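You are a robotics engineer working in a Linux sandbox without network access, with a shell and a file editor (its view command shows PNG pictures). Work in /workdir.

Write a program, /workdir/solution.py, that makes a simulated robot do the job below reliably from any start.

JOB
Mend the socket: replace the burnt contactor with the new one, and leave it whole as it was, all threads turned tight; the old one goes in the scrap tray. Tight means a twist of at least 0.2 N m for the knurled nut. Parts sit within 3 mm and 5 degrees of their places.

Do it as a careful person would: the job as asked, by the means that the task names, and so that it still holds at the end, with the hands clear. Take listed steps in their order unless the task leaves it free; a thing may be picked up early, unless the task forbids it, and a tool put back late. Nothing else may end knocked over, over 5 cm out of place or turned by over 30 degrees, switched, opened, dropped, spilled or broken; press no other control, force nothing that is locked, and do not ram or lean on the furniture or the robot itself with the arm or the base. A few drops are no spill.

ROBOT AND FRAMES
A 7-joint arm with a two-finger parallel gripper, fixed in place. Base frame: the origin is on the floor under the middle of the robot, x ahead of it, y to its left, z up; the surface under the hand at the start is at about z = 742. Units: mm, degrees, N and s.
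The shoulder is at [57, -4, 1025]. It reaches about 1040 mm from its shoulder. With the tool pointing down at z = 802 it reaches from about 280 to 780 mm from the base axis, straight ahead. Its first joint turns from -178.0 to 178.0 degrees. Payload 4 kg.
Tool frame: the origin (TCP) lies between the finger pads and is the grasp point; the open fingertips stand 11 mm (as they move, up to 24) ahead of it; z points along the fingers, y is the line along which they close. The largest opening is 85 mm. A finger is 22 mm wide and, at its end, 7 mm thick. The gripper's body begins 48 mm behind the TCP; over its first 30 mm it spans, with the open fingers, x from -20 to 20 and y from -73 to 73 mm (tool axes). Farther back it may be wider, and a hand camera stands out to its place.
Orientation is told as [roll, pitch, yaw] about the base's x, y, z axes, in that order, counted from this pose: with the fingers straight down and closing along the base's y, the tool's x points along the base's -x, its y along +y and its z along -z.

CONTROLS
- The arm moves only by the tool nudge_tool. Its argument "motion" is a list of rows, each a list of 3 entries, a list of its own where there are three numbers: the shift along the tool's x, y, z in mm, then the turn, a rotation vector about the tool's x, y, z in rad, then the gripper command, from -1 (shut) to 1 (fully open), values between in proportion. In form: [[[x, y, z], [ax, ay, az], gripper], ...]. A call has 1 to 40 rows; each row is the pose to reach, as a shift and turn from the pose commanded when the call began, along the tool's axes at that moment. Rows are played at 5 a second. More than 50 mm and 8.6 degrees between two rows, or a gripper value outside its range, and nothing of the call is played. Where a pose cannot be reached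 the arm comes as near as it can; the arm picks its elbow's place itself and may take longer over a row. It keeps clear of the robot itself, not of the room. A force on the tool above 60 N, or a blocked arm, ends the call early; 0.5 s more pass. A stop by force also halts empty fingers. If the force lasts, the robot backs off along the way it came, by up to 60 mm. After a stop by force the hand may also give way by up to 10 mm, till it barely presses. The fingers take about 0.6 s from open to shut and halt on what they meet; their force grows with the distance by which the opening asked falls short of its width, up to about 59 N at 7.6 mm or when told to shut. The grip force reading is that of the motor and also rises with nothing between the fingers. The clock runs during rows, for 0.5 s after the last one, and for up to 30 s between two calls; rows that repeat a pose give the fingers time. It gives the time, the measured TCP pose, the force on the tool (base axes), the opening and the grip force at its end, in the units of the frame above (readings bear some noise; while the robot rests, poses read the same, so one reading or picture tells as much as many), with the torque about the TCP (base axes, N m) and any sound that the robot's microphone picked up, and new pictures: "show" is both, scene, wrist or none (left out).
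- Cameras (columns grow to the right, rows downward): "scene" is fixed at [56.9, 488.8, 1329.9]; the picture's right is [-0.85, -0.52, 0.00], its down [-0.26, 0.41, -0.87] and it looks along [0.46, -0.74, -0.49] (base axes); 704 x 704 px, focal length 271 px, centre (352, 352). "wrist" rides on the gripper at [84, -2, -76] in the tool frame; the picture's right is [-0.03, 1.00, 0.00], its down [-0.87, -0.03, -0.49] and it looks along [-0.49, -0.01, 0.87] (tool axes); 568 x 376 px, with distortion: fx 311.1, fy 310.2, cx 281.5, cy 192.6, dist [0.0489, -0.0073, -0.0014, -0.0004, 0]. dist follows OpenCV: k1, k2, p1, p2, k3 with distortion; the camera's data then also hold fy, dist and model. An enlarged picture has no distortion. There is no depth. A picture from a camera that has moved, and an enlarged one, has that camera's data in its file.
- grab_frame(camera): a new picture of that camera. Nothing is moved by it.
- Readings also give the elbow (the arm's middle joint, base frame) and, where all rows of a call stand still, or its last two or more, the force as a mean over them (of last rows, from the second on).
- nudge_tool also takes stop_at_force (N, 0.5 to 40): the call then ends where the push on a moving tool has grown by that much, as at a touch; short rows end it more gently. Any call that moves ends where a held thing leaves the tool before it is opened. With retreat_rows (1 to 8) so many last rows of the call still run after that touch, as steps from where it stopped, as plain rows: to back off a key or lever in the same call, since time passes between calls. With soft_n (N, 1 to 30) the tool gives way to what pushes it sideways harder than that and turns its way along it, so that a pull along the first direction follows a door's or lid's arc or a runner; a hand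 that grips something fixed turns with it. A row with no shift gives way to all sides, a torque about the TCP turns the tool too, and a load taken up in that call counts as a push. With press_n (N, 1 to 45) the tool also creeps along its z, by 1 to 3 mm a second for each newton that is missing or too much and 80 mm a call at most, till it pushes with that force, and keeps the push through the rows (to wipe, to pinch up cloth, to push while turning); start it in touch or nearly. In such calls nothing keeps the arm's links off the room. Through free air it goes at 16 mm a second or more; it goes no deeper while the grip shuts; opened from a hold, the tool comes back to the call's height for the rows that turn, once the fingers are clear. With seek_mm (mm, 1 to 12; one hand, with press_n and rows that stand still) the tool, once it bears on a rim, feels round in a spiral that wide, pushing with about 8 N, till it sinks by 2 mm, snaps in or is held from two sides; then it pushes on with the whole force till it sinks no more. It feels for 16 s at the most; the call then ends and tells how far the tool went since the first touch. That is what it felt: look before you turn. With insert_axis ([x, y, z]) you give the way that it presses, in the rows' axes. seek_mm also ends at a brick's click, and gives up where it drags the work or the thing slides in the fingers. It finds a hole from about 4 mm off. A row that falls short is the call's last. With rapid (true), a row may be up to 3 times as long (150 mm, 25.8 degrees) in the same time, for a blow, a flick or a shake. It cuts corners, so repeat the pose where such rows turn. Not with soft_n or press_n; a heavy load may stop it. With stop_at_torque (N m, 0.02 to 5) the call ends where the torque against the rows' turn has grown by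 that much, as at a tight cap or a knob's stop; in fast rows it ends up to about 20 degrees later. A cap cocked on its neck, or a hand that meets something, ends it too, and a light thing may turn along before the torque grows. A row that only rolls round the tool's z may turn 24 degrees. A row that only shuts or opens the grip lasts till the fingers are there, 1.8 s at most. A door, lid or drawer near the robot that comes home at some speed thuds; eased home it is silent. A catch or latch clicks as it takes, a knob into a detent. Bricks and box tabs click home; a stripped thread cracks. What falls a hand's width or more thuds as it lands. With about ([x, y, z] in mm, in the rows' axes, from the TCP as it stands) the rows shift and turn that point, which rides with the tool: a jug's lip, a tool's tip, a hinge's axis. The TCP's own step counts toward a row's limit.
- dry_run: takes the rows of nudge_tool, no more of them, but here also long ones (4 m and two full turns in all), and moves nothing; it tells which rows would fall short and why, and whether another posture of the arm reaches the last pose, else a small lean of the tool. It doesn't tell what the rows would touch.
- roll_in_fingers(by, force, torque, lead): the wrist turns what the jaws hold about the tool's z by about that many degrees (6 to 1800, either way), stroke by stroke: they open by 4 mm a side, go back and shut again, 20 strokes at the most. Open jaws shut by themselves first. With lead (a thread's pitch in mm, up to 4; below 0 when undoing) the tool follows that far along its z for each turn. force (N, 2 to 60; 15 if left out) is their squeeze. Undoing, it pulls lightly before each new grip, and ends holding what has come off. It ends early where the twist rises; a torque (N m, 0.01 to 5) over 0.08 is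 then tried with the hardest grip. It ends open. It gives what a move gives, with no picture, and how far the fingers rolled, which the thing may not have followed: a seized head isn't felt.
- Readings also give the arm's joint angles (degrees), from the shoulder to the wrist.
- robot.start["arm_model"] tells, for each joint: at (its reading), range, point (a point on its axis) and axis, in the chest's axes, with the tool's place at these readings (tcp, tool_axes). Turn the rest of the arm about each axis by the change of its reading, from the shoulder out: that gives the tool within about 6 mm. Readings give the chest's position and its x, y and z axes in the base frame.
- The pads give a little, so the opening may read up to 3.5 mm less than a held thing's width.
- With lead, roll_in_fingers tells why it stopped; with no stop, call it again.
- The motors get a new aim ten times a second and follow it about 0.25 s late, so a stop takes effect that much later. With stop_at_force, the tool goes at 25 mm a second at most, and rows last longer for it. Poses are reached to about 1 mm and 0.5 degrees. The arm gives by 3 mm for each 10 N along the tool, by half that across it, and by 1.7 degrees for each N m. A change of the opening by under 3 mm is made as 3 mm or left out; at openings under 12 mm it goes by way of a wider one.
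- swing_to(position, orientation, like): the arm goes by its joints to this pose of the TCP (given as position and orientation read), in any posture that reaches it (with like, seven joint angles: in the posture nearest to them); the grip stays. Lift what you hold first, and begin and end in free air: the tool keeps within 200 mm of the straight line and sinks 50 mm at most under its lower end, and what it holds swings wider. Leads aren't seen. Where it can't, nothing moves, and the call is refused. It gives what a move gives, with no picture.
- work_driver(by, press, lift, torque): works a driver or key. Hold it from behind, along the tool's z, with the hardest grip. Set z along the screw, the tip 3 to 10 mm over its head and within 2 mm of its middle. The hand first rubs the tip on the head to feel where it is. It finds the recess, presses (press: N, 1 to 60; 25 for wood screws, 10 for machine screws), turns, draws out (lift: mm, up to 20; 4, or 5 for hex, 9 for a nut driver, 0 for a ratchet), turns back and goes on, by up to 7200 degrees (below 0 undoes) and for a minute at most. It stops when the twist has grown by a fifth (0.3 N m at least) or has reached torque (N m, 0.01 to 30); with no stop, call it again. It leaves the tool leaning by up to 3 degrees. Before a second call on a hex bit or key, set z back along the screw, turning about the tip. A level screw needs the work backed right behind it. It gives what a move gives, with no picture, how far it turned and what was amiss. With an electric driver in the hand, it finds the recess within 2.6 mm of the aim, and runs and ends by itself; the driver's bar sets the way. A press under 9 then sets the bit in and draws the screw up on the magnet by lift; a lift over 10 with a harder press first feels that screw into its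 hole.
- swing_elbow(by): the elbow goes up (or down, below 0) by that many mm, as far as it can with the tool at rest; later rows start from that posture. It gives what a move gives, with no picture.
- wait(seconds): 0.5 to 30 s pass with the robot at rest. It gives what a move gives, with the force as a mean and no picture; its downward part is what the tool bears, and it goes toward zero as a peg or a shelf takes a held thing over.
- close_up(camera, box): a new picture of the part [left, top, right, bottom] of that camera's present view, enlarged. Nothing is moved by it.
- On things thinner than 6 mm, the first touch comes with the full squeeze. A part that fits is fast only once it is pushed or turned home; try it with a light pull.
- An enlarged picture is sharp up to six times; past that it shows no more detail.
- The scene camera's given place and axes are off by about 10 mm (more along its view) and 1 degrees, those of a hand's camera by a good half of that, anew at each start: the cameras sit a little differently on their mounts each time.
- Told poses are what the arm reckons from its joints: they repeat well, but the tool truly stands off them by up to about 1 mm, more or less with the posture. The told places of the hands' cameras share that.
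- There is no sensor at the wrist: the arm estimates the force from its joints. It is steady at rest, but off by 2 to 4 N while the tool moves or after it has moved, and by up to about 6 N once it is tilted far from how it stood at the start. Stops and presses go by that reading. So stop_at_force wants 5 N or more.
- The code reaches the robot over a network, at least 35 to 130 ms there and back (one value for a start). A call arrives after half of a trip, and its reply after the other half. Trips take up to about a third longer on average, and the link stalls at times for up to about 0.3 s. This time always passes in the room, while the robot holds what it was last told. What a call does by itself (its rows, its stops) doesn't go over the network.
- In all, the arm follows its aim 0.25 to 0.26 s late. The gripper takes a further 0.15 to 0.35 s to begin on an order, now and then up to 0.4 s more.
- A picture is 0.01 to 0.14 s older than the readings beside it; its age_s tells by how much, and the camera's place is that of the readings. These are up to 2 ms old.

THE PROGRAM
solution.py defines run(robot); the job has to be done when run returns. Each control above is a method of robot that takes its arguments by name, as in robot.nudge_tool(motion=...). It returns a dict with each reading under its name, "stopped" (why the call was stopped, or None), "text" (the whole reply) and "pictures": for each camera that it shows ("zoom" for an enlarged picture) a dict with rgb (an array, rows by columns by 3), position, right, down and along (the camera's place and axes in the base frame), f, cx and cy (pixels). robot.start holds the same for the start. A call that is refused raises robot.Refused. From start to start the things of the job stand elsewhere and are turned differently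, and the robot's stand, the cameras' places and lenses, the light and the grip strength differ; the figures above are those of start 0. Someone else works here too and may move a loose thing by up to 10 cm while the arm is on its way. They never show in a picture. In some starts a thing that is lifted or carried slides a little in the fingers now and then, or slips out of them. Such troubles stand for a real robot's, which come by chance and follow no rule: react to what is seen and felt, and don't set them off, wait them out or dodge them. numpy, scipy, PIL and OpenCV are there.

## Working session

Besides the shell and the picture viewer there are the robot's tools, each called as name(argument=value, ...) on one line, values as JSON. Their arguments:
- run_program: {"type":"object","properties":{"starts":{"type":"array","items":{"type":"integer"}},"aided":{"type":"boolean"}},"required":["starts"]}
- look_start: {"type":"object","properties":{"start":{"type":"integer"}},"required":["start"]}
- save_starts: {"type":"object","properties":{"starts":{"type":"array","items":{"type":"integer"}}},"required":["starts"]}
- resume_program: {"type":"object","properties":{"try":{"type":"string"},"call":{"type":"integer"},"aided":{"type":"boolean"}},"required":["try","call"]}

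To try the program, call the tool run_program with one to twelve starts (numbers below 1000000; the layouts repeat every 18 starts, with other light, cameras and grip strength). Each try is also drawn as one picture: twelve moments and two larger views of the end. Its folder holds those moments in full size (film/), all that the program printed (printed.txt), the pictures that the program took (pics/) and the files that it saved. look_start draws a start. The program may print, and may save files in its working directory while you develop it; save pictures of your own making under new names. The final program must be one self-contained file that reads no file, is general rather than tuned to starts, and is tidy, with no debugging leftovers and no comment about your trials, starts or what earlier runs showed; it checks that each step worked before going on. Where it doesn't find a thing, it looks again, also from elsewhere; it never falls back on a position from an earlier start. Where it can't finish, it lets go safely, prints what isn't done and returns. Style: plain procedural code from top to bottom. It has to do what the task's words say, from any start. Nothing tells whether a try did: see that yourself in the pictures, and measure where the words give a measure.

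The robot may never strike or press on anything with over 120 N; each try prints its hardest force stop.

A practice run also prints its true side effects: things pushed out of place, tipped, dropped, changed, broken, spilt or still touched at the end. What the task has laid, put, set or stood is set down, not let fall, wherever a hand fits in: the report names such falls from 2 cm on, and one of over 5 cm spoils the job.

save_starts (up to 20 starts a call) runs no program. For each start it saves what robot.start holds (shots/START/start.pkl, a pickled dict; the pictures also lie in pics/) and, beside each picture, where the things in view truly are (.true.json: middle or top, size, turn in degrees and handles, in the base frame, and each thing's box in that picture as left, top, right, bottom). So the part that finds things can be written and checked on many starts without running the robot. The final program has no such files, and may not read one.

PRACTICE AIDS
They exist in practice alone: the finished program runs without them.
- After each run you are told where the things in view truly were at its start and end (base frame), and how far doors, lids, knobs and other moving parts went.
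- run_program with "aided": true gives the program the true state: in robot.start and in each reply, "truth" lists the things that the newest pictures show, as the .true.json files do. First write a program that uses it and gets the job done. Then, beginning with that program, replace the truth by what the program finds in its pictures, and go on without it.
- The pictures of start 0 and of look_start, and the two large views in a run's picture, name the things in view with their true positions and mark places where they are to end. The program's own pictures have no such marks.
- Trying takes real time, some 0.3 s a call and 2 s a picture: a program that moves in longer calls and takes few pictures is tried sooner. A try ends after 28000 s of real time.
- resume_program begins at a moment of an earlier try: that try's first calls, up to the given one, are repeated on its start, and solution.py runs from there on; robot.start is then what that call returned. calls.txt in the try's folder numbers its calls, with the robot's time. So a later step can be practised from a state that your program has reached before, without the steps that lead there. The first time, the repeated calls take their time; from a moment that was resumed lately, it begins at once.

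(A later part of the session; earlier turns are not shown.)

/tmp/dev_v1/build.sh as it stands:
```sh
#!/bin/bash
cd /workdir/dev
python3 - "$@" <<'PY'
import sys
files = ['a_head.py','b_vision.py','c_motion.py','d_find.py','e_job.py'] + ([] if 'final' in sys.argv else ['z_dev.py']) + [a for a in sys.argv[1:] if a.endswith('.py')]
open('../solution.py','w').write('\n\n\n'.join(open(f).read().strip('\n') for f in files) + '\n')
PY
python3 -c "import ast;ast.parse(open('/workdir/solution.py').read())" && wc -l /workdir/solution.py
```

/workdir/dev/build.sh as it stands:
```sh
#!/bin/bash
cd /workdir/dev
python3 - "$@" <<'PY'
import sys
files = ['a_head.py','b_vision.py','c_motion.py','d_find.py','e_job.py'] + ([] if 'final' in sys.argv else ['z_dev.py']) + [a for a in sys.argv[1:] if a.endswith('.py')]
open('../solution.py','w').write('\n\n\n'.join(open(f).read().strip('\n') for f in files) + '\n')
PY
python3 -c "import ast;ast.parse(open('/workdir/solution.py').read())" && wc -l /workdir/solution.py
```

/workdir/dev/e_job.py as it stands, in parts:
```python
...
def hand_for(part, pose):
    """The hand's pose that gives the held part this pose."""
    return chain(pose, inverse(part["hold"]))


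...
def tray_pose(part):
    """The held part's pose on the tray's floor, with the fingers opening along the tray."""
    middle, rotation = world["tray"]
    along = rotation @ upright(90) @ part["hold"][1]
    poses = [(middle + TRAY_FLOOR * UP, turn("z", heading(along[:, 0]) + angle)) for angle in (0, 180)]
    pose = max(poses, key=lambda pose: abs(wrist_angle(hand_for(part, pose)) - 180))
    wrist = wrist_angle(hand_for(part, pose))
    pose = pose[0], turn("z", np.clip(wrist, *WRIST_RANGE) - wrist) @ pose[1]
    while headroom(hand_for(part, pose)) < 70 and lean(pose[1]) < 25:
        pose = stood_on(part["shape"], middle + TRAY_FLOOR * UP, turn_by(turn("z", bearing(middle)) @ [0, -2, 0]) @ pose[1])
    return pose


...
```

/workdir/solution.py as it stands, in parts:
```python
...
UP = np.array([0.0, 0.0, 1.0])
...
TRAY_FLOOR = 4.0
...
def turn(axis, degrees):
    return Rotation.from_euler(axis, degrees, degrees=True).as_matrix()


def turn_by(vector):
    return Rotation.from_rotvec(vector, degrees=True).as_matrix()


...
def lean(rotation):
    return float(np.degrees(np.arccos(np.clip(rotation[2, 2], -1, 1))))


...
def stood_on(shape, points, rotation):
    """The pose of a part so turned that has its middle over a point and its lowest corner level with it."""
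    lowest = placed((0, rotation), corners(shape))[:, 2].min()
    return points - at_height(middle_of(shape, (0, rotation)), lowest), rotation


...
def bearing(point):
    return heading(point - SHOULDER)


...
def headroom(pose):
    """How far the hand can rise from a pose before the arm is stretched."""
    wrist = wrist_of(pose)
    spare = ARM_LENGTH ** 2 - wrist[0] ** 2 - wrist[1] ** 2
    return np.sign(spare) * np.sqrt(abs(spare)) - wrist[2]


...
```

```bash
cd /workdir && python3 - <<'PY'
p='dev/e_job.py'
s=open(p).read()
old='''    while headroom(hand_for(part, pose)) < 70 and lean(pose[1]) < 25:
        pose = stood_on(part["shape"], middle + TRAY_FLOOR * UP, turn_by(turn("z", bearing(middle)) @ [0, -2, 0]) @ pose[1])
'''
new='''    outward = turn_by(turn("z", bearing(middle)) @ [0, -2, 0])
    while headroom(hand_for(part, pose)) < 70 and lean(pose[1]) < 25:
        pose = stood_on(part["shape"], middle + TRAY_FLOOR * UP, outward @ pose[1])
'''
assert s.count(old)==1
open(p,'w').write(s.replace(old,new))
PY
dev/build.sh final && awk 'length>120' solution.py | wc -l && tail -5 solution.py && cp -r dev old/dev_v4
```

```text
1712 /workdir/solution.py
0
            step(robot, *things)
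            to_do.pop(0)
    except (GiveUp, robot.Refused) as trouble:
        print("Stopped: %s. Not done: %s." % (trouble, "; ".join(entry[0] for entry in to_do)))
    withdraw(robot)
```

run_program(starts=[75,76,77,78,79,80,81,82,83,84,85,86], aided=false)

```text
start 75: the program ran to its end; ended at 1010 s after 542 calls; force stops 0; side effects: none; picture: runs/028_start75/film.png
truly, at the start (base frame, mm): contactor middle [511.0, 208.0, 749.0], turned -80.0 degrees; guide frame middle [671.0, 256.0, 781.0], turned -95.0 degrees; pusher block middle [671.0, 256.0, 789.0], turned -95.0 degrees; finned bridge middle [671.0, 256.0, 808.0], turned -95.0 degrees; knurled nut middle [674.0, 297.0, 822.0], turned 7.0 degrees; knurled nut middle [667.0, 214.0, 820.0], turned -95.0 degrees; burnt contactor middle [671.0, 256.0, 770.0], turned -95.0 degrees; scrap top [732.0, 18.0, 746.0], turned -104.0 degrees
truly, at the end (base frame, mm): contactor middle [671.0, 256.0, 770.0], turned -95.0 degrees; guide frame middle [671.0, 255.0, 782.0], turned -95.0 degrees; pusher block middle [672.0, 255.0, 789.0], turned -95.0 degrees; finned bridge middle [671.0, 256.0, 809.0], turned -95.0 degrees; knurled nut middle [674.0, 297.0, 821.0], turned -48.0 degrees; knurled nut middle [667.0, 214.0, 820.0], turned -98.0 degrees; burnt contactor middle [720.0, 51.0, 753.0], turned -19.0 degrees; scrap top [730.0, 18.0, 746.0], turned -103.0 degrees; scrap tray middle [730.0, 18.0, 757.0], turned -103.0 degrees; leaflet middle [958.0, 142.0, 883.0], turned -99.0 degrees

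start 76: the program ran to its end; ended at 1065 s after 604 calls; force stops 0; side effects: none; picture: runs/028_start76/film.png
truly, at the start (base frame, mm): contactor middle [83.0, -430.0, 755.0], turned -90.0 degrees; guide frame middle [275.0, -546.0, 784.0], turned 178.0 degrees; pusher block middle [275.0, -546.0, 791.0], turned 178.0 degrees; finned bridge middle [275.0, -546.0, 811.0], turned 178.0 degrees; knurled nut middle [317.0, -547.0, 824.0], turned -124.0 degrees; knurled nut middle [234.0, -544.0, 825.0], turned 165.0 degrees; burnt contactor middle [275.0, -546.0, 773.0], turned 178.0 degrees; scrap top [7.0, -655.0, 748.0], turned 180.0 degrees
truly, at the end (base frame, mm): contactor middle [276.0, -545.0, 773.0], turned -2.0 degrees; guide frame middle [275.0, -545.0, 784.0], turned 178.0 degrees; pusher block middle [275.0, -546.0, 791.0], turned 178.0 degrees; finned bridge middle [275.0, -546.0, 811.0], turned 177.0 degrees; knurled nut middle [317.0, -547.0, 823.0], turned 102.0 degrees; knurled nut middle [234.0, -544.0, 823.0], turned 103.0 degrees; burnt contactor middle [7.0, -656.0, 755.0], turned -79.0 degrees; scrap top [7.0, -655.0, 748.0], turned 180.0 degrees; scrap tray middle [7.0, -655.0, 759.0], turned 180.0 degrees; leaflet middle [302.0, -827.0, 872.0], turned -178.0 degrees

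start 77: the program ran to its end; ended at 1022 s after 575 calls; force stops 0; side effects: none; picture: runs/028_start77/film.png
truly, at the start (base frame, mm): contactor middle [584.0, -58.0, 755.0], turned 139.0 degrees; guide frame middle [600.0, 205.0, 781.0], turned -95.0 degrees; pusher block middle [600.0, 205.0, 788.0], turned -95.0 degrees; finned bridge middle [600.0, 205.0, 808.0], turned -95.0 degrees; knurled nut middle [604.0, 245.0, 821.0], turned -35.0 degrees; knurled nut middle [596.0, 164.0, 820.0], turned -95.0 degrees; burnt contactor middle [600.0, 205.0, 770.0], turned -95.0 degrees; scrap top [696.0, -46.0, 747.0], turned -96.0 degrees
truly, at the end (base frame, mm): contactor middle [600.0, 205.0, 770.0], turned 85.0 degrees; guide frame middle [600.0, 205.0, 781.0], turned -95.0 degrees; pusher block middle [600.0, 205.0, 788.0], turned -95.0 degrees; finned bridge middle [601.0, 205.0, 808.0], turned -95.0 degrees; knurled nut middle [604.0, 245.0, 820.0], turned -48.0 degrees; knurled nut middle [596.0, 164.0, 820.0], turned -155.0 degrees; burnt contactor middle [697.0, -47.0, 753.0], turned -19.0 degrees; scrap top [696.0, -46.0, 747.0], turned -96.0 degrees; scrap tray middle [696.0, -46.0, 757.0], turned -96.0 degrees; leaflet middle [894.0, 90.0, 866.0], turned -90.0 degrees

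start 78: the program ran to its end; ended at 1211 s after 667 calls; force stops 0; side effects: none; picture: runs/028_start78/film.png
truly, at the start (base frame, mm): contactor middle [523.0, 94.0, 761.0], turned 9.0 degrees; guide frame middle [550.0, 339.0, 787.0], turned -84.0 degrees; pusher block middle [550.0, 339.0, 794.0], turned -84.0 degrees; finned bridge middle [550.0, 339.0, 814.0], turned -84.0 degrees; knurled nut middle [546.0, 380.0, 826.0], turned -84.0 degrees; knurled nut middle [555.0, 298.0, 826.0], turned 108.0 degrees; burnt contactor middle [550.0, 339.0, 776.0], turned -84.0 degrees; scrap top [666.0, 124.0, 752.0], turned -100.0 degrees
truly, at the end (base frame, mm): contactor middle [550.0, 339.0, 776.0], turned 96.0 degrees; guide frame middle [551.0, 339.0, 787.0], turned -84.0 degrees; pusher block middle [551.0, 340.0, 795.0], turned -84.0 degrees; finned bridge middle [550.0, 339.0, 814.0], turned -84.0 degrees; knurled nut middle [546.0, 380.0, 826.0], turned -126.0 degrees; knurled nut middle [555.0, 298.0, 826.0], turned 78.0 degrees; burnt contactor middle [667.0, 123.0, 759.0], turned -10.0 degrees; scrap top [666.0, 124.0, 752.0], turned -100.0 degrees; scrap tray middle [666.0, 124.0, 763.0], turned -100.0 degrees; leaflet middle [843.0, 275.0, 871.0], turned -88.0 degrees

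start 79: the program ran to its end; ended at 1088 s after 617 calls; force stops 0; side effects: none; picture: runs/028_start79/film.png
truly, at the start (base frame, mm): contactor middle [470.0, 194.0, 740.0], turned 125.0 degrees; guide frame middle [580.0, 334.0, 776.0], turned -92.0 degrees; pusher block middle [580.0, 334.0, 784.0], turned -92.0 degrees; finned bridge middle [580.0, 334.0, 805.0], turned -92.0 degrees; knurled nut middle [582.0, 379.0, 819.0], turned -80.0 degrees; knurled nut middle [579.0, 288.0, 818.0], turned -92.0 degrees; burnt contactor middle [580.0, 334.0, 763.0], turned -92.0 degrees; scrap top [667.0, 80.0, 736.0], turned -108.0 degrees
truly, at the end (base frame, mm): guide frame middle [581.0, 334.0, 776.0], turned -92.0 degrees; finned bridge middle [580.0, 333.0, 805.0], turned -92.0 degrees; knurled nut middle [582.0, 379.0, 818.0], turned -178.0 degrees; knurled nut middle [579.0, 288.0, 818.0], turned 54.0 degrees; burnt contactor middle [667.0, 80.0, 744.0], turned -18.0 degrees; scrap top [667.0, 80.0, 736.0], turned -108.0 degrees; scrap tray middle [667.0, 80.0, 747.0], turned -108.0 degrees; leaflet middle [868.0, 320.0, 871.0], turned -88.0 degrees

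start 80: the program ran to its end; ended at 1180 s after 662 calls; force stops 0; side effects: none; picture: runs/028_start80/film.png
truly, at the start (base frame, mm): contactor middle [392.0, 336.0, 748.0], turned -139.0 degrees; guide frame middle [599.0, 316.0, 779.0], turned -87.0 degrees; pusher block middle [599.0, 316.0, 786.0], turned -87.0 degrees; finned bridge middle [599.0, 316.0, 805.0], turned -87.0 degrees; knurled nut middle [597.0, 356.0, 817.0], turned -87.0 degrees; knurled nut middle [601.0, 276.0, 817.0], turned -87.0 degrees; burnt contactor middle [599.0, 316.0, 768.0], turned -87.0 degrees; scrap top [724.0, 90.0, 745.0], turned -102.0 degrees; scrap tray middle [724.0, 90.0, 756.0], turned -102.0 degrees; leaflet middle [834.0, 382.0, 874.0], turned -97.0 degrees
truly, at the end (base frame, mm): guide frame middle [599.0, 317.0, 779.0], turned -87.0 degrees; finned bridge middle [599.0, 316.0, 805.0], turned -87.0 degrees; knurled nut middle [597.0, 356.0, 817.0], turned -23.0 degrees; knurled nut middle [601.0, 276.0, 817.0], turned -87.0 degrees; burnt contactor middle [725.0, 90.0, 752.0], turned -12.0 degrees; scrap top [724.0, 90.0, 745.0], turned -102.0 degrees; scrap tray middle [724.0, 90.0, 756.0], turned -102.0 degrees; leaflet middle [834.0, 382.0, 874.0], turned -97.0 degrees

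start 81: the program ran to its end; ended at 1142 s after 628 calls; force stops 0; side effects: none; picture: runs/028_start81/film.png
truly, at the start (base frame, mm): contactor middle [672.0, -65.0, 756.0], turned -146.0 degrees; guide frame middle [670.0, 176.0, 784.0], turned -88.0 degrees; pusher block middle [670.0, 176.0, 792.0], turned -88.0 degrees; finned bridge middle [670.0, 176.0, 812.0], turned -88.0 degrees; knurled nut middle [668.0, 219.0, 826.0], turned 41.0 degrees; knurled nut middle [671.0, 133.0, 826.0], turned -124.0 degrees; burnt contactor middle [670.0, 176.0, 772.0], turned -88.0 degrees; scrap top [768.0, -65.0, 747.0], turned -95.0 degrees
truly, at the end (base frame, mm): contactor middle [670.0, 176.0, 772.0], turned -88.0 degrees; guide frame middle [670.0, 176.0, 784.0], turned -88.0 degrees; pusher block middle [669.0, 176.0, 792.0], turned -88.0 degrees; finned bridge middle [670.0, 176.0, 812.0], turned -88.0 degrees; knurled nut middle [668.0, 219.0, 824.0], turned -137.0 degrees; knurled nut middle [671.0, 133.0, 824.0], turned 70.0 degrees; burnt contactor middle [768.0, -65.0, 754.0], turned 10.0 degrees; scrap top [768.0, -65.0, 747.0], turned -95.0 degrees; scrap tray middle [768.0, -65.0, 757.0], turned -95.0 degrees; leaflet middle [978.0, 253.0, 875.0], turned -86.0 degrees

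start 82: the program ran to its end; ended at 1112 s after 626 calls; force stops 0; side effects: none; picture: runs/028_start82/film.png
truly, at the start (base frame, mm): contactor middle [465.0, 184.0, 757.0], turned -90.0 degrees; guide frame middle [590.0, 325.0, 791.0], turned -84.0 degrees; pusher block middle [590.0, 325.0, 799.0], turned -84.0 degrees; finned bridge middle [590.0, 325.0, 820.0], turned -84.0 degrees; knurled nut middle [585.0, 369.0, 832.0], turned -84.0 degrees; knurled nut middle [595.0, 282.0, 832.0], turned -84.0 degrees; burnt contactor middle [590.0, 325.0, 779.0], turned -84.0 degrees; scrap top [697.0, 89.0, 754.0], turned -64.0 degrees
truly, at the end (base frame, mm): contactor middle [590.0, 325.0, 779.0], turned -84.0 degrees; guide frame middle [590.0, 325.0, 791.0], turned -84.0 degrees; pusher block middle [589.0, 326.0, 799.0], turned -83.0 degrees; finned bridge middle [590.0, 325.0, 820.0], turned -83.0 degrees; knurled nut middle [585.0, 369.0, 832.0], turned -121.0 degrees; knurled nut middle [595.0, 282.0, 832.0], turned -104.0 degrees; burnt contactor middle [697.0, 90.0, 761.0], turned 26.0 degrees; scrap top [697.0, 89.0, 754.0], turned -64.0 degrees; scrap tray middle [697.0, 89.0, 764.0], turned -64.0 degrees; leaflet middle [869.0, 266.0, 880.0], turned -81.0 degrees

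start 83: the program ran to its end; ended at 1070 s after 592 calls; force stops 0; side effects: none; picture: runs/028_start83/film.png
truly, at the start (base frame, mm): contactor middle [308.0, -361.0, 746.0], turned 167.0 degrees; guide frame middle [393.0, -527.0, 781.0], turned -180.0 degrees; pusher block middle [393.0, -527.0, 789.0], turned -180.0 degrees; finned bridge middle [393.0, -527.0, 810.0], turned -180.0 degrees; knurled nut middle [437.0, -527.0, 824.0], turned 46.0 degrees; knurled nut middle [348.0, -527.0, 823.0], turned -180.0 degrees; burnt contactor middle [393.0, -527.0, 769.0], turned -180.0 degrees; scrap top [151.0, -642.0, 742.0], turned 174.0 degrees; scrap tray middle [151.0, -642.0, 753.0], turned 174.0 degrees
truly, at the end (base frame, mm): contactor middle [393.0, -527.0, 769.0], turned -180.0 degrees; guide frame middle [393.0, -528.0, 781.0], turned -180.0 degrees; pusher block middle [393.0, -528.0, 789.0], turned -180.0 degrees; finned bridge middle [393.0, -527.0, 810.0], turned -180.0 degrees; knurled nut middle [438.0, -527.0, 823.0], turned -14.0 degrees; knurled nut middle [348.0, -527.0, 823.0], turned 20.0 degrees; burnt contactor middle [151.0, -641.0, 750.0], turned -97.0 degrees; scrap top [151.0, -642.0, 742.0], turned 174.0 degrees; scrap tray middle [151.0, -642.0, 753.0], turned 174.0 degrees; leaflet middle [409.0, -815.0, 881.0], turned -176.0 degrees

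start 84: the program ran to its end; ended at 1102 s after 597 calls; force stops 0; side effects: none; picture: runs/028_start84/film.png
truly, at the start (base frame, mm): contactor middle [586.0, 155.0, 751.0], turned 4.0 degrees; guide frame middle [619.0, 341.0, 778.0], turned -94.0 degrees; pusher block middle [619.0, 341.0, 786.0], turned -94.0 degrees; finned bridge middle [619.0, 341.0, 806.0], turned -94.0 degrees; knurled nut middle [623.0, 384.0, 819.0], turned -94.0 degrees; knurled nut middle [616.0, 299.0, 819.0], turned -94.0 degrees; burnt contactor middle [619.0, 341.0, 767.0], turned -94.0 degrees; scrap top [703.0, 107.0, 742.0], turned -81.0 degrees; scrap tray middle [703.0, 107.0, 753.0], turned -81.0 degrees
truly, at the end (base frame, mm): contactor middle [620.0, 341.0, 767.0], turned 85.0 degrees; guide frame middle [620.0, 341.0, 779.0], turned -95.0 degrees; pusher block middle [620.0, 341.0, 786.0], turned -94.0 degrees; finned bridge middle [620.0, 342.0, 806.0], turned -95.0 degrees; knurled nut middle [623.0, 384.0, 819.0], turned 35.0 degrees; knurled nut middle [616.0, 299.0, 819.0], turned 80.0 degrees; burnt contactor middle [703.0, 108.0, 749.0], turned -6.0 degrees; scrap top [703.0, 107.0, 742.0], turned -81.0 degrees; scrap tray middle [703.0, 107.0, 753.0], turned -81.0 degrees; leaflet middle [917.0, 421.0, 881.0], turned -96.0 degrees

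start 85: the program ran to its end; ended at 985 s after 566 calls; force stops 0; side effects: none; picture: runs/028_start85/film.png
truly, at the start (base frame, mm): contactor middle [95.0, -425.0, 749.0], turned 132.0 degrees; guide frame middle [348.0, -537.0, 783.0], turned -179.0 degrees; pusher block middle [348.0, -537.0, 791.0], turned -179.0 degrees; finned bridge middle [348.0, -537.0, 813.0], turned -179.0 degrees; knurled nut middle [394.0, -536.0, 826.0], turned -97.0 degrees; knurled nut middle [302.0, -538.0, 828.0], turned 3.0 degrees; burnt contactor middle [348.0, -537.0, 770.0], turned -179.0 degrees; scrap top [124.0, -648.0, 742.0], turned -160.0 degrees
truly, at the end (base frame, mm): contactor middle [348.0, -537.0, 770.0], turned -179.0 degrees; guide frame middle [348.0, -537.0, 783.0], turned -179.0 degrees; pusher block middle [349.0, -537.0, 791.0], turned -179.0 degrees; finned bridge middle [348.0, -537.0, 813.0], turned -179.0 degrees; knurled nut middle [394.0, -536.0, 826.0], turned -50.0 degrees; knurled nut middle [302.0, -538.0, 826.0], turned 179.0 degrees; burnt contactor middle [125.0, -648.0, 750.0], turned -69.0 degrees; scrap top [124.0, -648.0, 742.0], turned -160.0 degrees; scrap tray middle [124.0, -648.0, 753.0], turned -160.0 degrees; leaflet middle [428.0, -829.0, 877.0], turned 174.0 degrees

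start 86: the program ran to its end; ended at 1024 s after 554 calls; force stops 0; side effects: none; picture: runs/028_start86/film.png
truly, at the start (base frame, mm): contactor middle [576.0, 176.0, 742.0], turned 104.0 degrees; guide frame middle [636.0, 329.0, 775.0], turned -90.0 degrees; pusher block middle [636.0, 329.0, 782.0], turned -90.0 degrees; finned bridge middle [636.0, 329.0, 804.0], turned -90.0 degrees; knurled nut middle [636.0, 374.0, 818.0], turned 28.0 degrees; knurled nut middle [636.0, 283.0, 818.0], turned 17.0 degrees; burnt contactor middle [636.0, 329.0, 762.0], turned -90.0 degrees; scrap top [740.0, 62.0, 735.0], turned -97.0 degrees
truly, at the end (base frame, mm): guide frame middle [635.0, 329.0, 775.0], turned -90.0 degrees; finned bridge middle [637.0, 329.0, 804.0], turned -90.0 degrees; knurled nut middle [636.0, 283.0, 817.0], turned -142.0 degrees; burnt contactor middle [741.0, 64.0, 742.0], turned -9.0 degrees; scrap top [740.0, 62.0, 735.0], turned -97.0 degrees; scrap tray middle [740.0, 62.0, 746.0], turned -97.0 degrees; leaflet middle [931.0, 245.0, 865.0], turned -96.0 degrees
```

View /workdir/runs/028_start75/film.png

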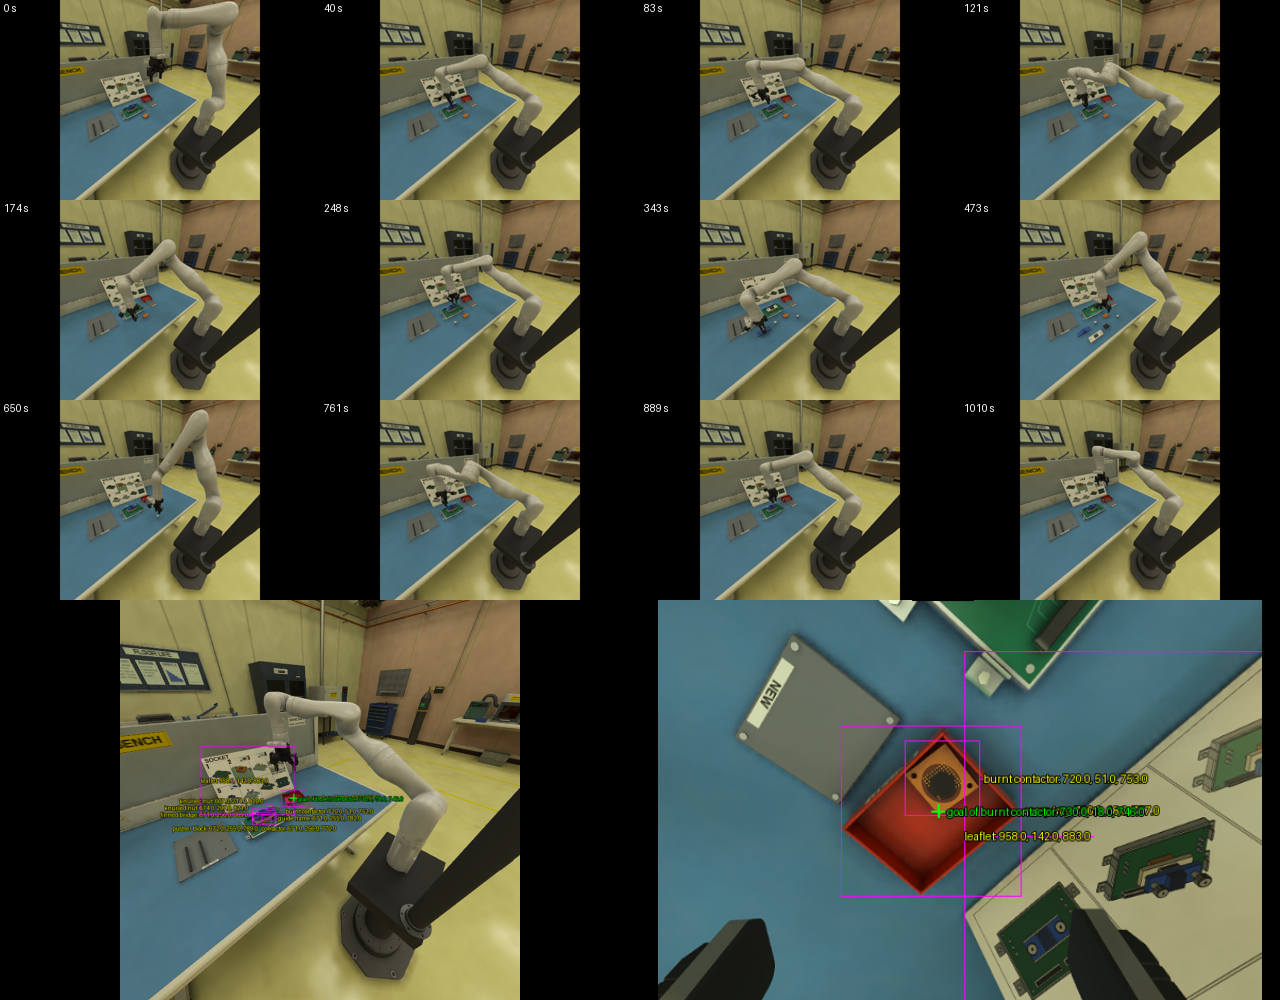

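```bash
cd /workdir/runs && for s in 75 76 77 78 79 80 81 82 83 84 85 86; do echo "$s printed: [$(cat 028_start$s/printed.txt)] pics $(ls 028_start$s/pics | grep -c png)"; done; ls 028_start75 028_start75/film; head -20 028_start75/calls.txt; cat ../dev/lib.py | head -60
```

```text
75 printed: [] pics 74
76 printed: [] pics 80
77 printed: [] pics 72
78 printed: [] pics 87
79 printed: [] pics 71
80 printed: [] pics 86
81 printed: [] pics 72
82 printed: [] pics 74
83 printed: [] pics 72
84 printed: [] pics 71
85 printed: [] pics 74
86 printed: [] pics 73
028_start75:
calls.txt
film
film.png
pics
printed.txt
solution.py

028_start75/film:
00_0s.png
01_40s.png
02_83s.png
03_121s.png
04_174s.png
05_248s.png
06_343s.png
07_473s.png
08_650s.png
09_761s.png
10_889s.png
11_1010s.png
1 8.5 s swing_to
2 9.3 s nudge_tool
3 9.4 s close_up
4 11.3 s nudge_tool
5 12.1 s nudge_tool
6 12.2 s close_up
7 16.3 s nudge_tool
8 17.1 s nudge_tool
9 17.2 s close_up
10 20.4 s nudge_tool
11 21.3 s nudge_tool
12 21.4 s close_up
13 24.6 s nudge_tool
14 25.4 s nudge_tool
15 25.6 s close_up
16 28.8 s nudge_tool
17 29.6 s nudge_tool
18 29.7 s close_up
19 32.9 s nudge_tool
20 33.0 s close_up
import pickle, glob, time, sys, os
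for _f in ['a_head.py','b_vision.py','c_motion.py','d_find.py','e_job.py']: exec(compile(open('/workdir/dev/' + _f).read(), _f, 'exec'))
sys.path.insert(0, '/workdir/dev')
from mont import mont
np.set_printoptions(suppress=True, linewidth=200, precision=2)
def V(f):
    if not os.path.exists(f):
        run, k = f.split(':'); r, s = run.split('_'); f = glob.glob('/workdir/runs/%03d_start%s/k%03d_*.pkl' % (int(r), s, int(k)))[0]
    z = pickle.load(open(f, 'rb'))
    arm['camera error'] = z['error']; world.clear(); world.update(z['world'])
    [p.setdefault('failed grasps', []) for p in world['parts']]
    if 'tray half size' not in world: world.pop('tray', None)
    v = make_view(z, dict(position=z['tcp'], orientation=z['ori'], opening=z['opening'])); v['truth'] = z['truth']; v['rgb'] = z['rgb']; v['file'] = f; v['opening'] = z['opening']; return v
def P(name): return [p for p in world['parts'] if name in p['name']][0]
def E(pose): return np.r_[pose[0], Rotation.from_matrix(pose[1]).as_euler('xyz', degrees=True)]
def draw(v, shape=None, pose=None, k=1):
    im = cv2.resize(v['rgb'], None, fx=k, fy=k, interpolation=cv2.INTER_CUBIC)
    if pose is not None:
        Pt, n, f, real = match_edges(v, shape, pose, 0.5); px = project(v, placed(pose, Pt))
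        for p, q, r in zip(px, f, real):
            cv2.circle(im, tuple(int(round((x + 0.5) * k - 0.5)) for x in p), 1, (0, 255, 0) if r and np.linalg.norm(p - q) < 1 else (255, 255, 0) if r else (255, 0, 0), -1)
    return im
if __name__ == '__main__':
    mont([draw(V(f)) for f in sys.argv[3:]], '/tmp/m.png', int(sys.argv[1]), float(sys.argv[2]))
```

```bash
cd /workdir/runs && awk '$2>425 && $2<500' 028_start75/calls.txt | tr '\n' ';'; echo; ls 028_start75/pics | grep png | tr '\n' ' '; cat ../dev/mont.py; cat 028_start75/pics/$(ls 028_start75/pics | grep json | sed -n 30p)
```

```text
211 425.1 s nudge_tool;212 425.2 s close_up;213 426.7 s nudge_tool;214 427.5 s nudge_tool;215 430.7 s nudge_tool;216 432.1 s nudge_tool;217 432.3 s close_up;218 433.9 s nudge_tool;219 438.9 s nudge_tool;220 444.8 s nudge_tool;221 445.6 s swing_to;222 446.4 s nudge_tool;223 448.3 s nudge_tool;224 448.4 s close_up;225 449.2 s nudge_tool;226 449.4 s close_up;227 453.3 s nudge_tool;228 454.3 s nudge_tool;229 454.4 s close_up;230 458.5 s nudge_tool;231 459.3 s nudge_tool;232 459.4 s close_up;233 466.5 s nudge_tool;234 467.3 s nudge_tool;235 467.4 s close_up;236 473.4 s nudge_tool;237 474.3 s nudge_tool;238 474.4 s close_up;239 475.7 s nudge_tool;240 476.6 s nudge_tool;241 479.4 s nudge_tool;242 480.8 s nudge_tool;243 480.9 s close_up;244 483.6 s nudge_tool;245 486.8 s nudge_tool;246 488.0 s nudge_tool;247 488.2 s close_up;248 489.0 s nudge_tool;249 491.6 s nudge_tool;250 493.2 s nudge_tool;251 494.1 s nudge_tool;252 495.3 s nudge_tool;253 497.1 s nudge_tool;254 498.3 s nudge_tool;255 498.4 s close_up;
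000_scene.png 000_wrist.png 004_zoom.png 007_zoom.png 011_zoom.png 014_zoom.png 018_zoom.png 022_zoom.png 024_zoom.png 037_zoom.png 041_zoom.png 045_zoom.png 049_zoom.png 053_zoom.png 056_zoom.png 061_zoom.png 104_zoom.png 115_zoom.png 119_zoom.png 166_zoom.png 177_zoom.png 181_zoom.png 186_zoom.png 190_zoom.png 201_zoom.png 204_zoom.png 210_zoom.png 214_zoom.png 225_zoom.png 228_zoom.png 233_zoom.png 238_zoom.png 248_zoom.png 251_zoom.png 257_zoom.png 264_zoom.png 267_zoom.png 270_zoom.png 273_zoom.png 276_zoom.png 280_zoom.png 285_zoom.png 289_zoom.png 297_zoom.png 302_zoom.png 307_zoom.png 311_zoom.png 320_zoom.png 324_zoom.png 329_zoom.png 333_zoom.png 344_zoom.png 348_zoom.png 353_zoom.png 358_zoom.png 366_zoom.png 369_zoom.png 374_zoom.png 378_zoom.png 393_zoom.png 397_zoom.png 403_zoom.png 407_zoom.png 422_zoom.png 424_zoom.png 427_zoom.png 499_zoom.png 503_zoom.png 580_zoom.png 583_zoom.png 587_zoom.png 591_zoom.png 594_zoom.png 597_zoom.png import sys, numpy as np
from PIL import Image
def mont(files, out, cols=2, scale=1.0):
    ims=[Image.open(f).convert('RGB') if isinstance(f,str) else Image.fromarray(f) for f in files]
    ims=[i.resize((int(i.width*scale),int(i.height*scale)),Image.LANCZOS) for i in ims]
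    w=max(i.width for i in ims);h=max(i.height for i in ims)
    rows=(len(ims)+cols-1)//cols
    o=Image.new('RGB',(w*cols,h*rows))
    for k,i in enumerate(ims): o.paste(i,((k%cols)*w,(k//cols)*h))
    o.save(out)
if __name__=='__main__':
    mont(sys.argv[4:],sys.argv[1],int(sys.argv[2]),float(sys.argv[3]))
{"position": [684.6, 334.1, 929.3], "right": [0.9915, -0.1302, 0.0096], "down": [-0.1245, -0.9206, 0.37], "along": [-0.0393, -0.3681, -0.929], "f": 412.0, "cx": 315.4, "cy": 162.6, "age_s": 0.053}
```

```bash
cd /workdir/runs/028_start75/pics && python3 ../../../dev/mont.py /tmp/m.png 3 0.75 228_zoom.png 233_zoom.png 238_zoom.png 248_zoom.png 251_zoom.png 257_zoom.png 264_zoom.png 267_zoom.png 270_zoom.png 273_zoom.png 276_zoom.png 280_zoom.png; for f in 251 257 264 267 270 273 276; do cat ${f}_zoom.json; echo; done
```

```text
{"position": [684.2, 334.5, 918.2], "right": [0.9921, -0.1256, 0.0087], "down": [-0.1199, -0.9209, 0.371], "along": [-0.0386, -0.369, -0.9287], "f": 630.9, "cx": 327.0, "cy": 130.4, "age_s": 0.041}
{"position": [683.8, 334.4, 862.6], "right": [0.9921, -0.1248, 0.0128], "down": [-0.1209, -0.9228, 0.366], "along": [-0.0339, -0.3647, -0.9305], "f": 644.8, "cx": 346.5, "cy": 9.3, "age_s": 0.03}
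{"position": [674.9, 11.3, 1197.3], "right": [-0.0068, -1.0, -0.0088], "down": [-0.9896, 0.008, -0.1436], "along": [0.1436, 0.0078, -0.9896], "f": 428.3, "cx": 293.9, "cy": 184.7, "age_s": 0.029}
{"position": [674.9, 11.3, 1197.3], "right": [-0.0068, -1.0, -0.0088], "down": [-0.9896, 0.008, -0.1436], "along": [0.1437, 0.0078, -0.9896], "f": 568.3, "cx": 297.0, "cy": 182.6, "age_s": 0.039}
{"position": [807.5, 59.0, 992.4], "right": [0.043, -0.999, 0.0087], "down": [-0.9408, -0.0376, 0.337], "along": [-0.3364, -0.0226, -0.9414], "f": 838.3, "cx": 302.0, "cy": 202.0, "age_s": 0.039}
{"position": [680.0, -35.6, 993.5], "right": [-0.8885, 0.4587, 0.0151], "down": [0.4305, 0.8215, 0.3739], "along": [0.1592, 0.3387, -0.9274], "f": 856.4, "cx": 305.0, "cy": 201.0, "age_s": 0.045}
{"position": [666.2, 132.1, 993.3], "right": [0.8439, 0.5363, 0.0178], "down": [0.4923, -0.787, 0.3718], "along": [0.2134, -0.3049, -0.9281], "f": 856.4, "cx": 303.8, "cy": 201.0, "age_s": 0.038}
```

View /tmp/m.png

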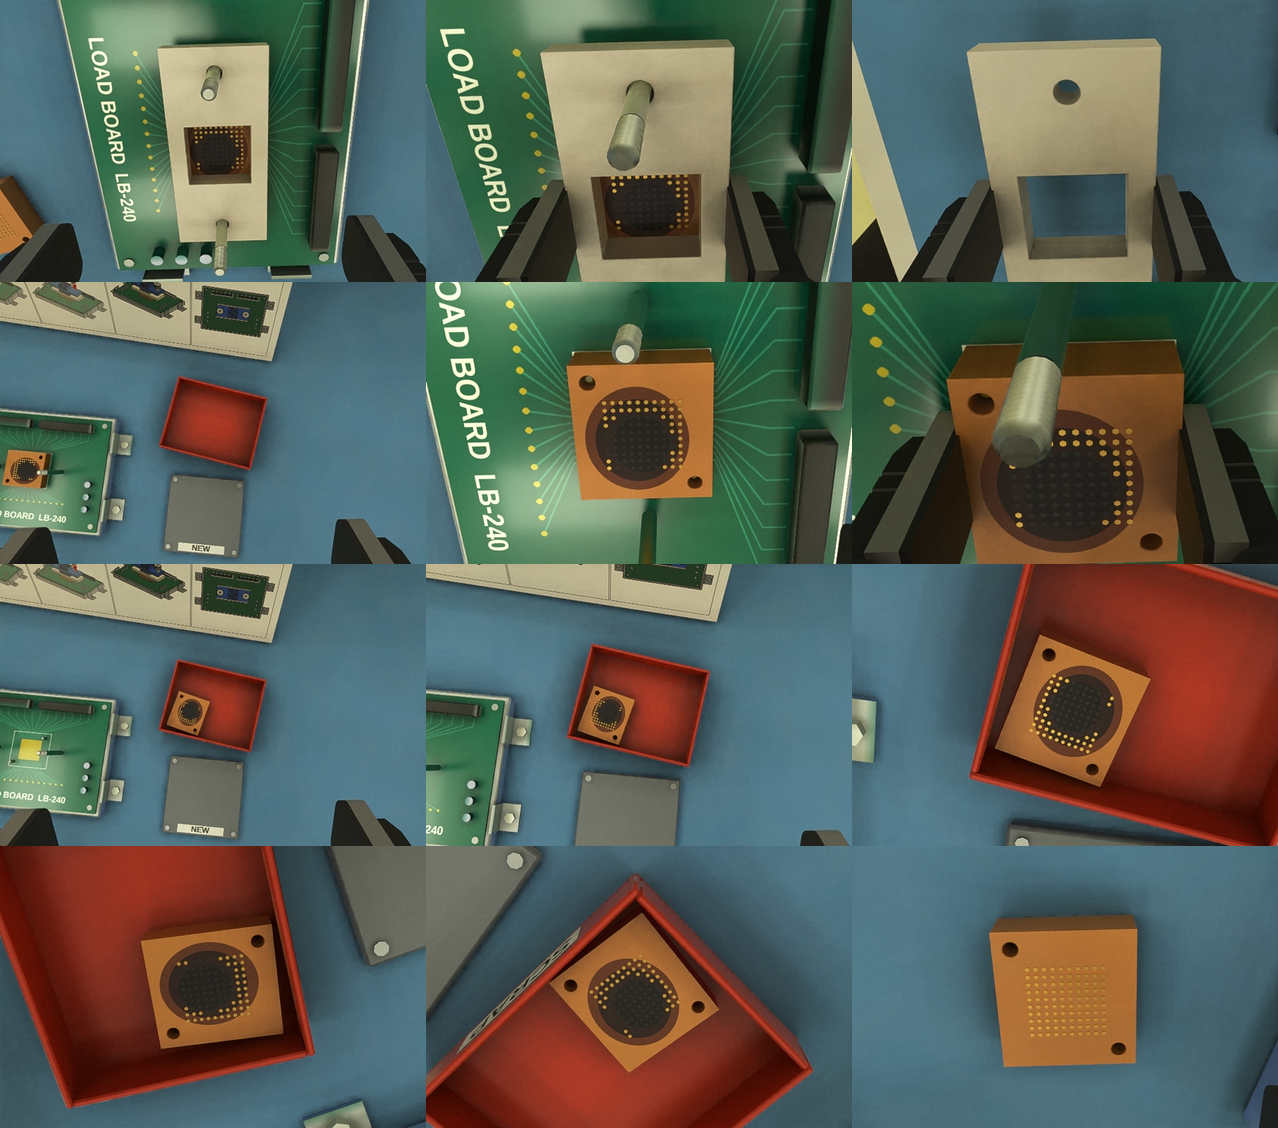

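```bash
cd /workdir && cat > dev/sheet.py <<'PY'
import sys, glob
from PIL import Image, ImageDraw
run, first = sys.argv[1], int(sys.argv[2])
last = int(sys.argv[3]) if len(sys.argv) > 3 else None
out = sys.argv[4] if len(sys.argv) > 4 else '/tmp/m.png'
fs = sorted(glob.glob('/workdir/runs/%s/pics/*_zoom.png' % run), key=lambda f: int(f.split('/')[-1].split('_')[0]))[first:last]
w, h, cols = 176, 116, 9
o = Image.new('RGB', (w * cols, h * ((len(fs) + cols - 1) // cols)))
for k, f in enumerate(fs):
    i = Image.open(f).convert('RGB').resize((w, h), Image.LANCZOS)
    ImageDraw.Draw(i).text((2, 2), f.split('/')[-1].split('_')[0], fill=(255, 255, 0))
    o.paste(i, ((k % cols) * w, (k // cols) * h))
o.save(out)
PY
for s in 78 79 80 86; do python3 dev/sheet.py 028_start$s 7 999 /tmp/s$s.png; done
```

```text
(no output)
```

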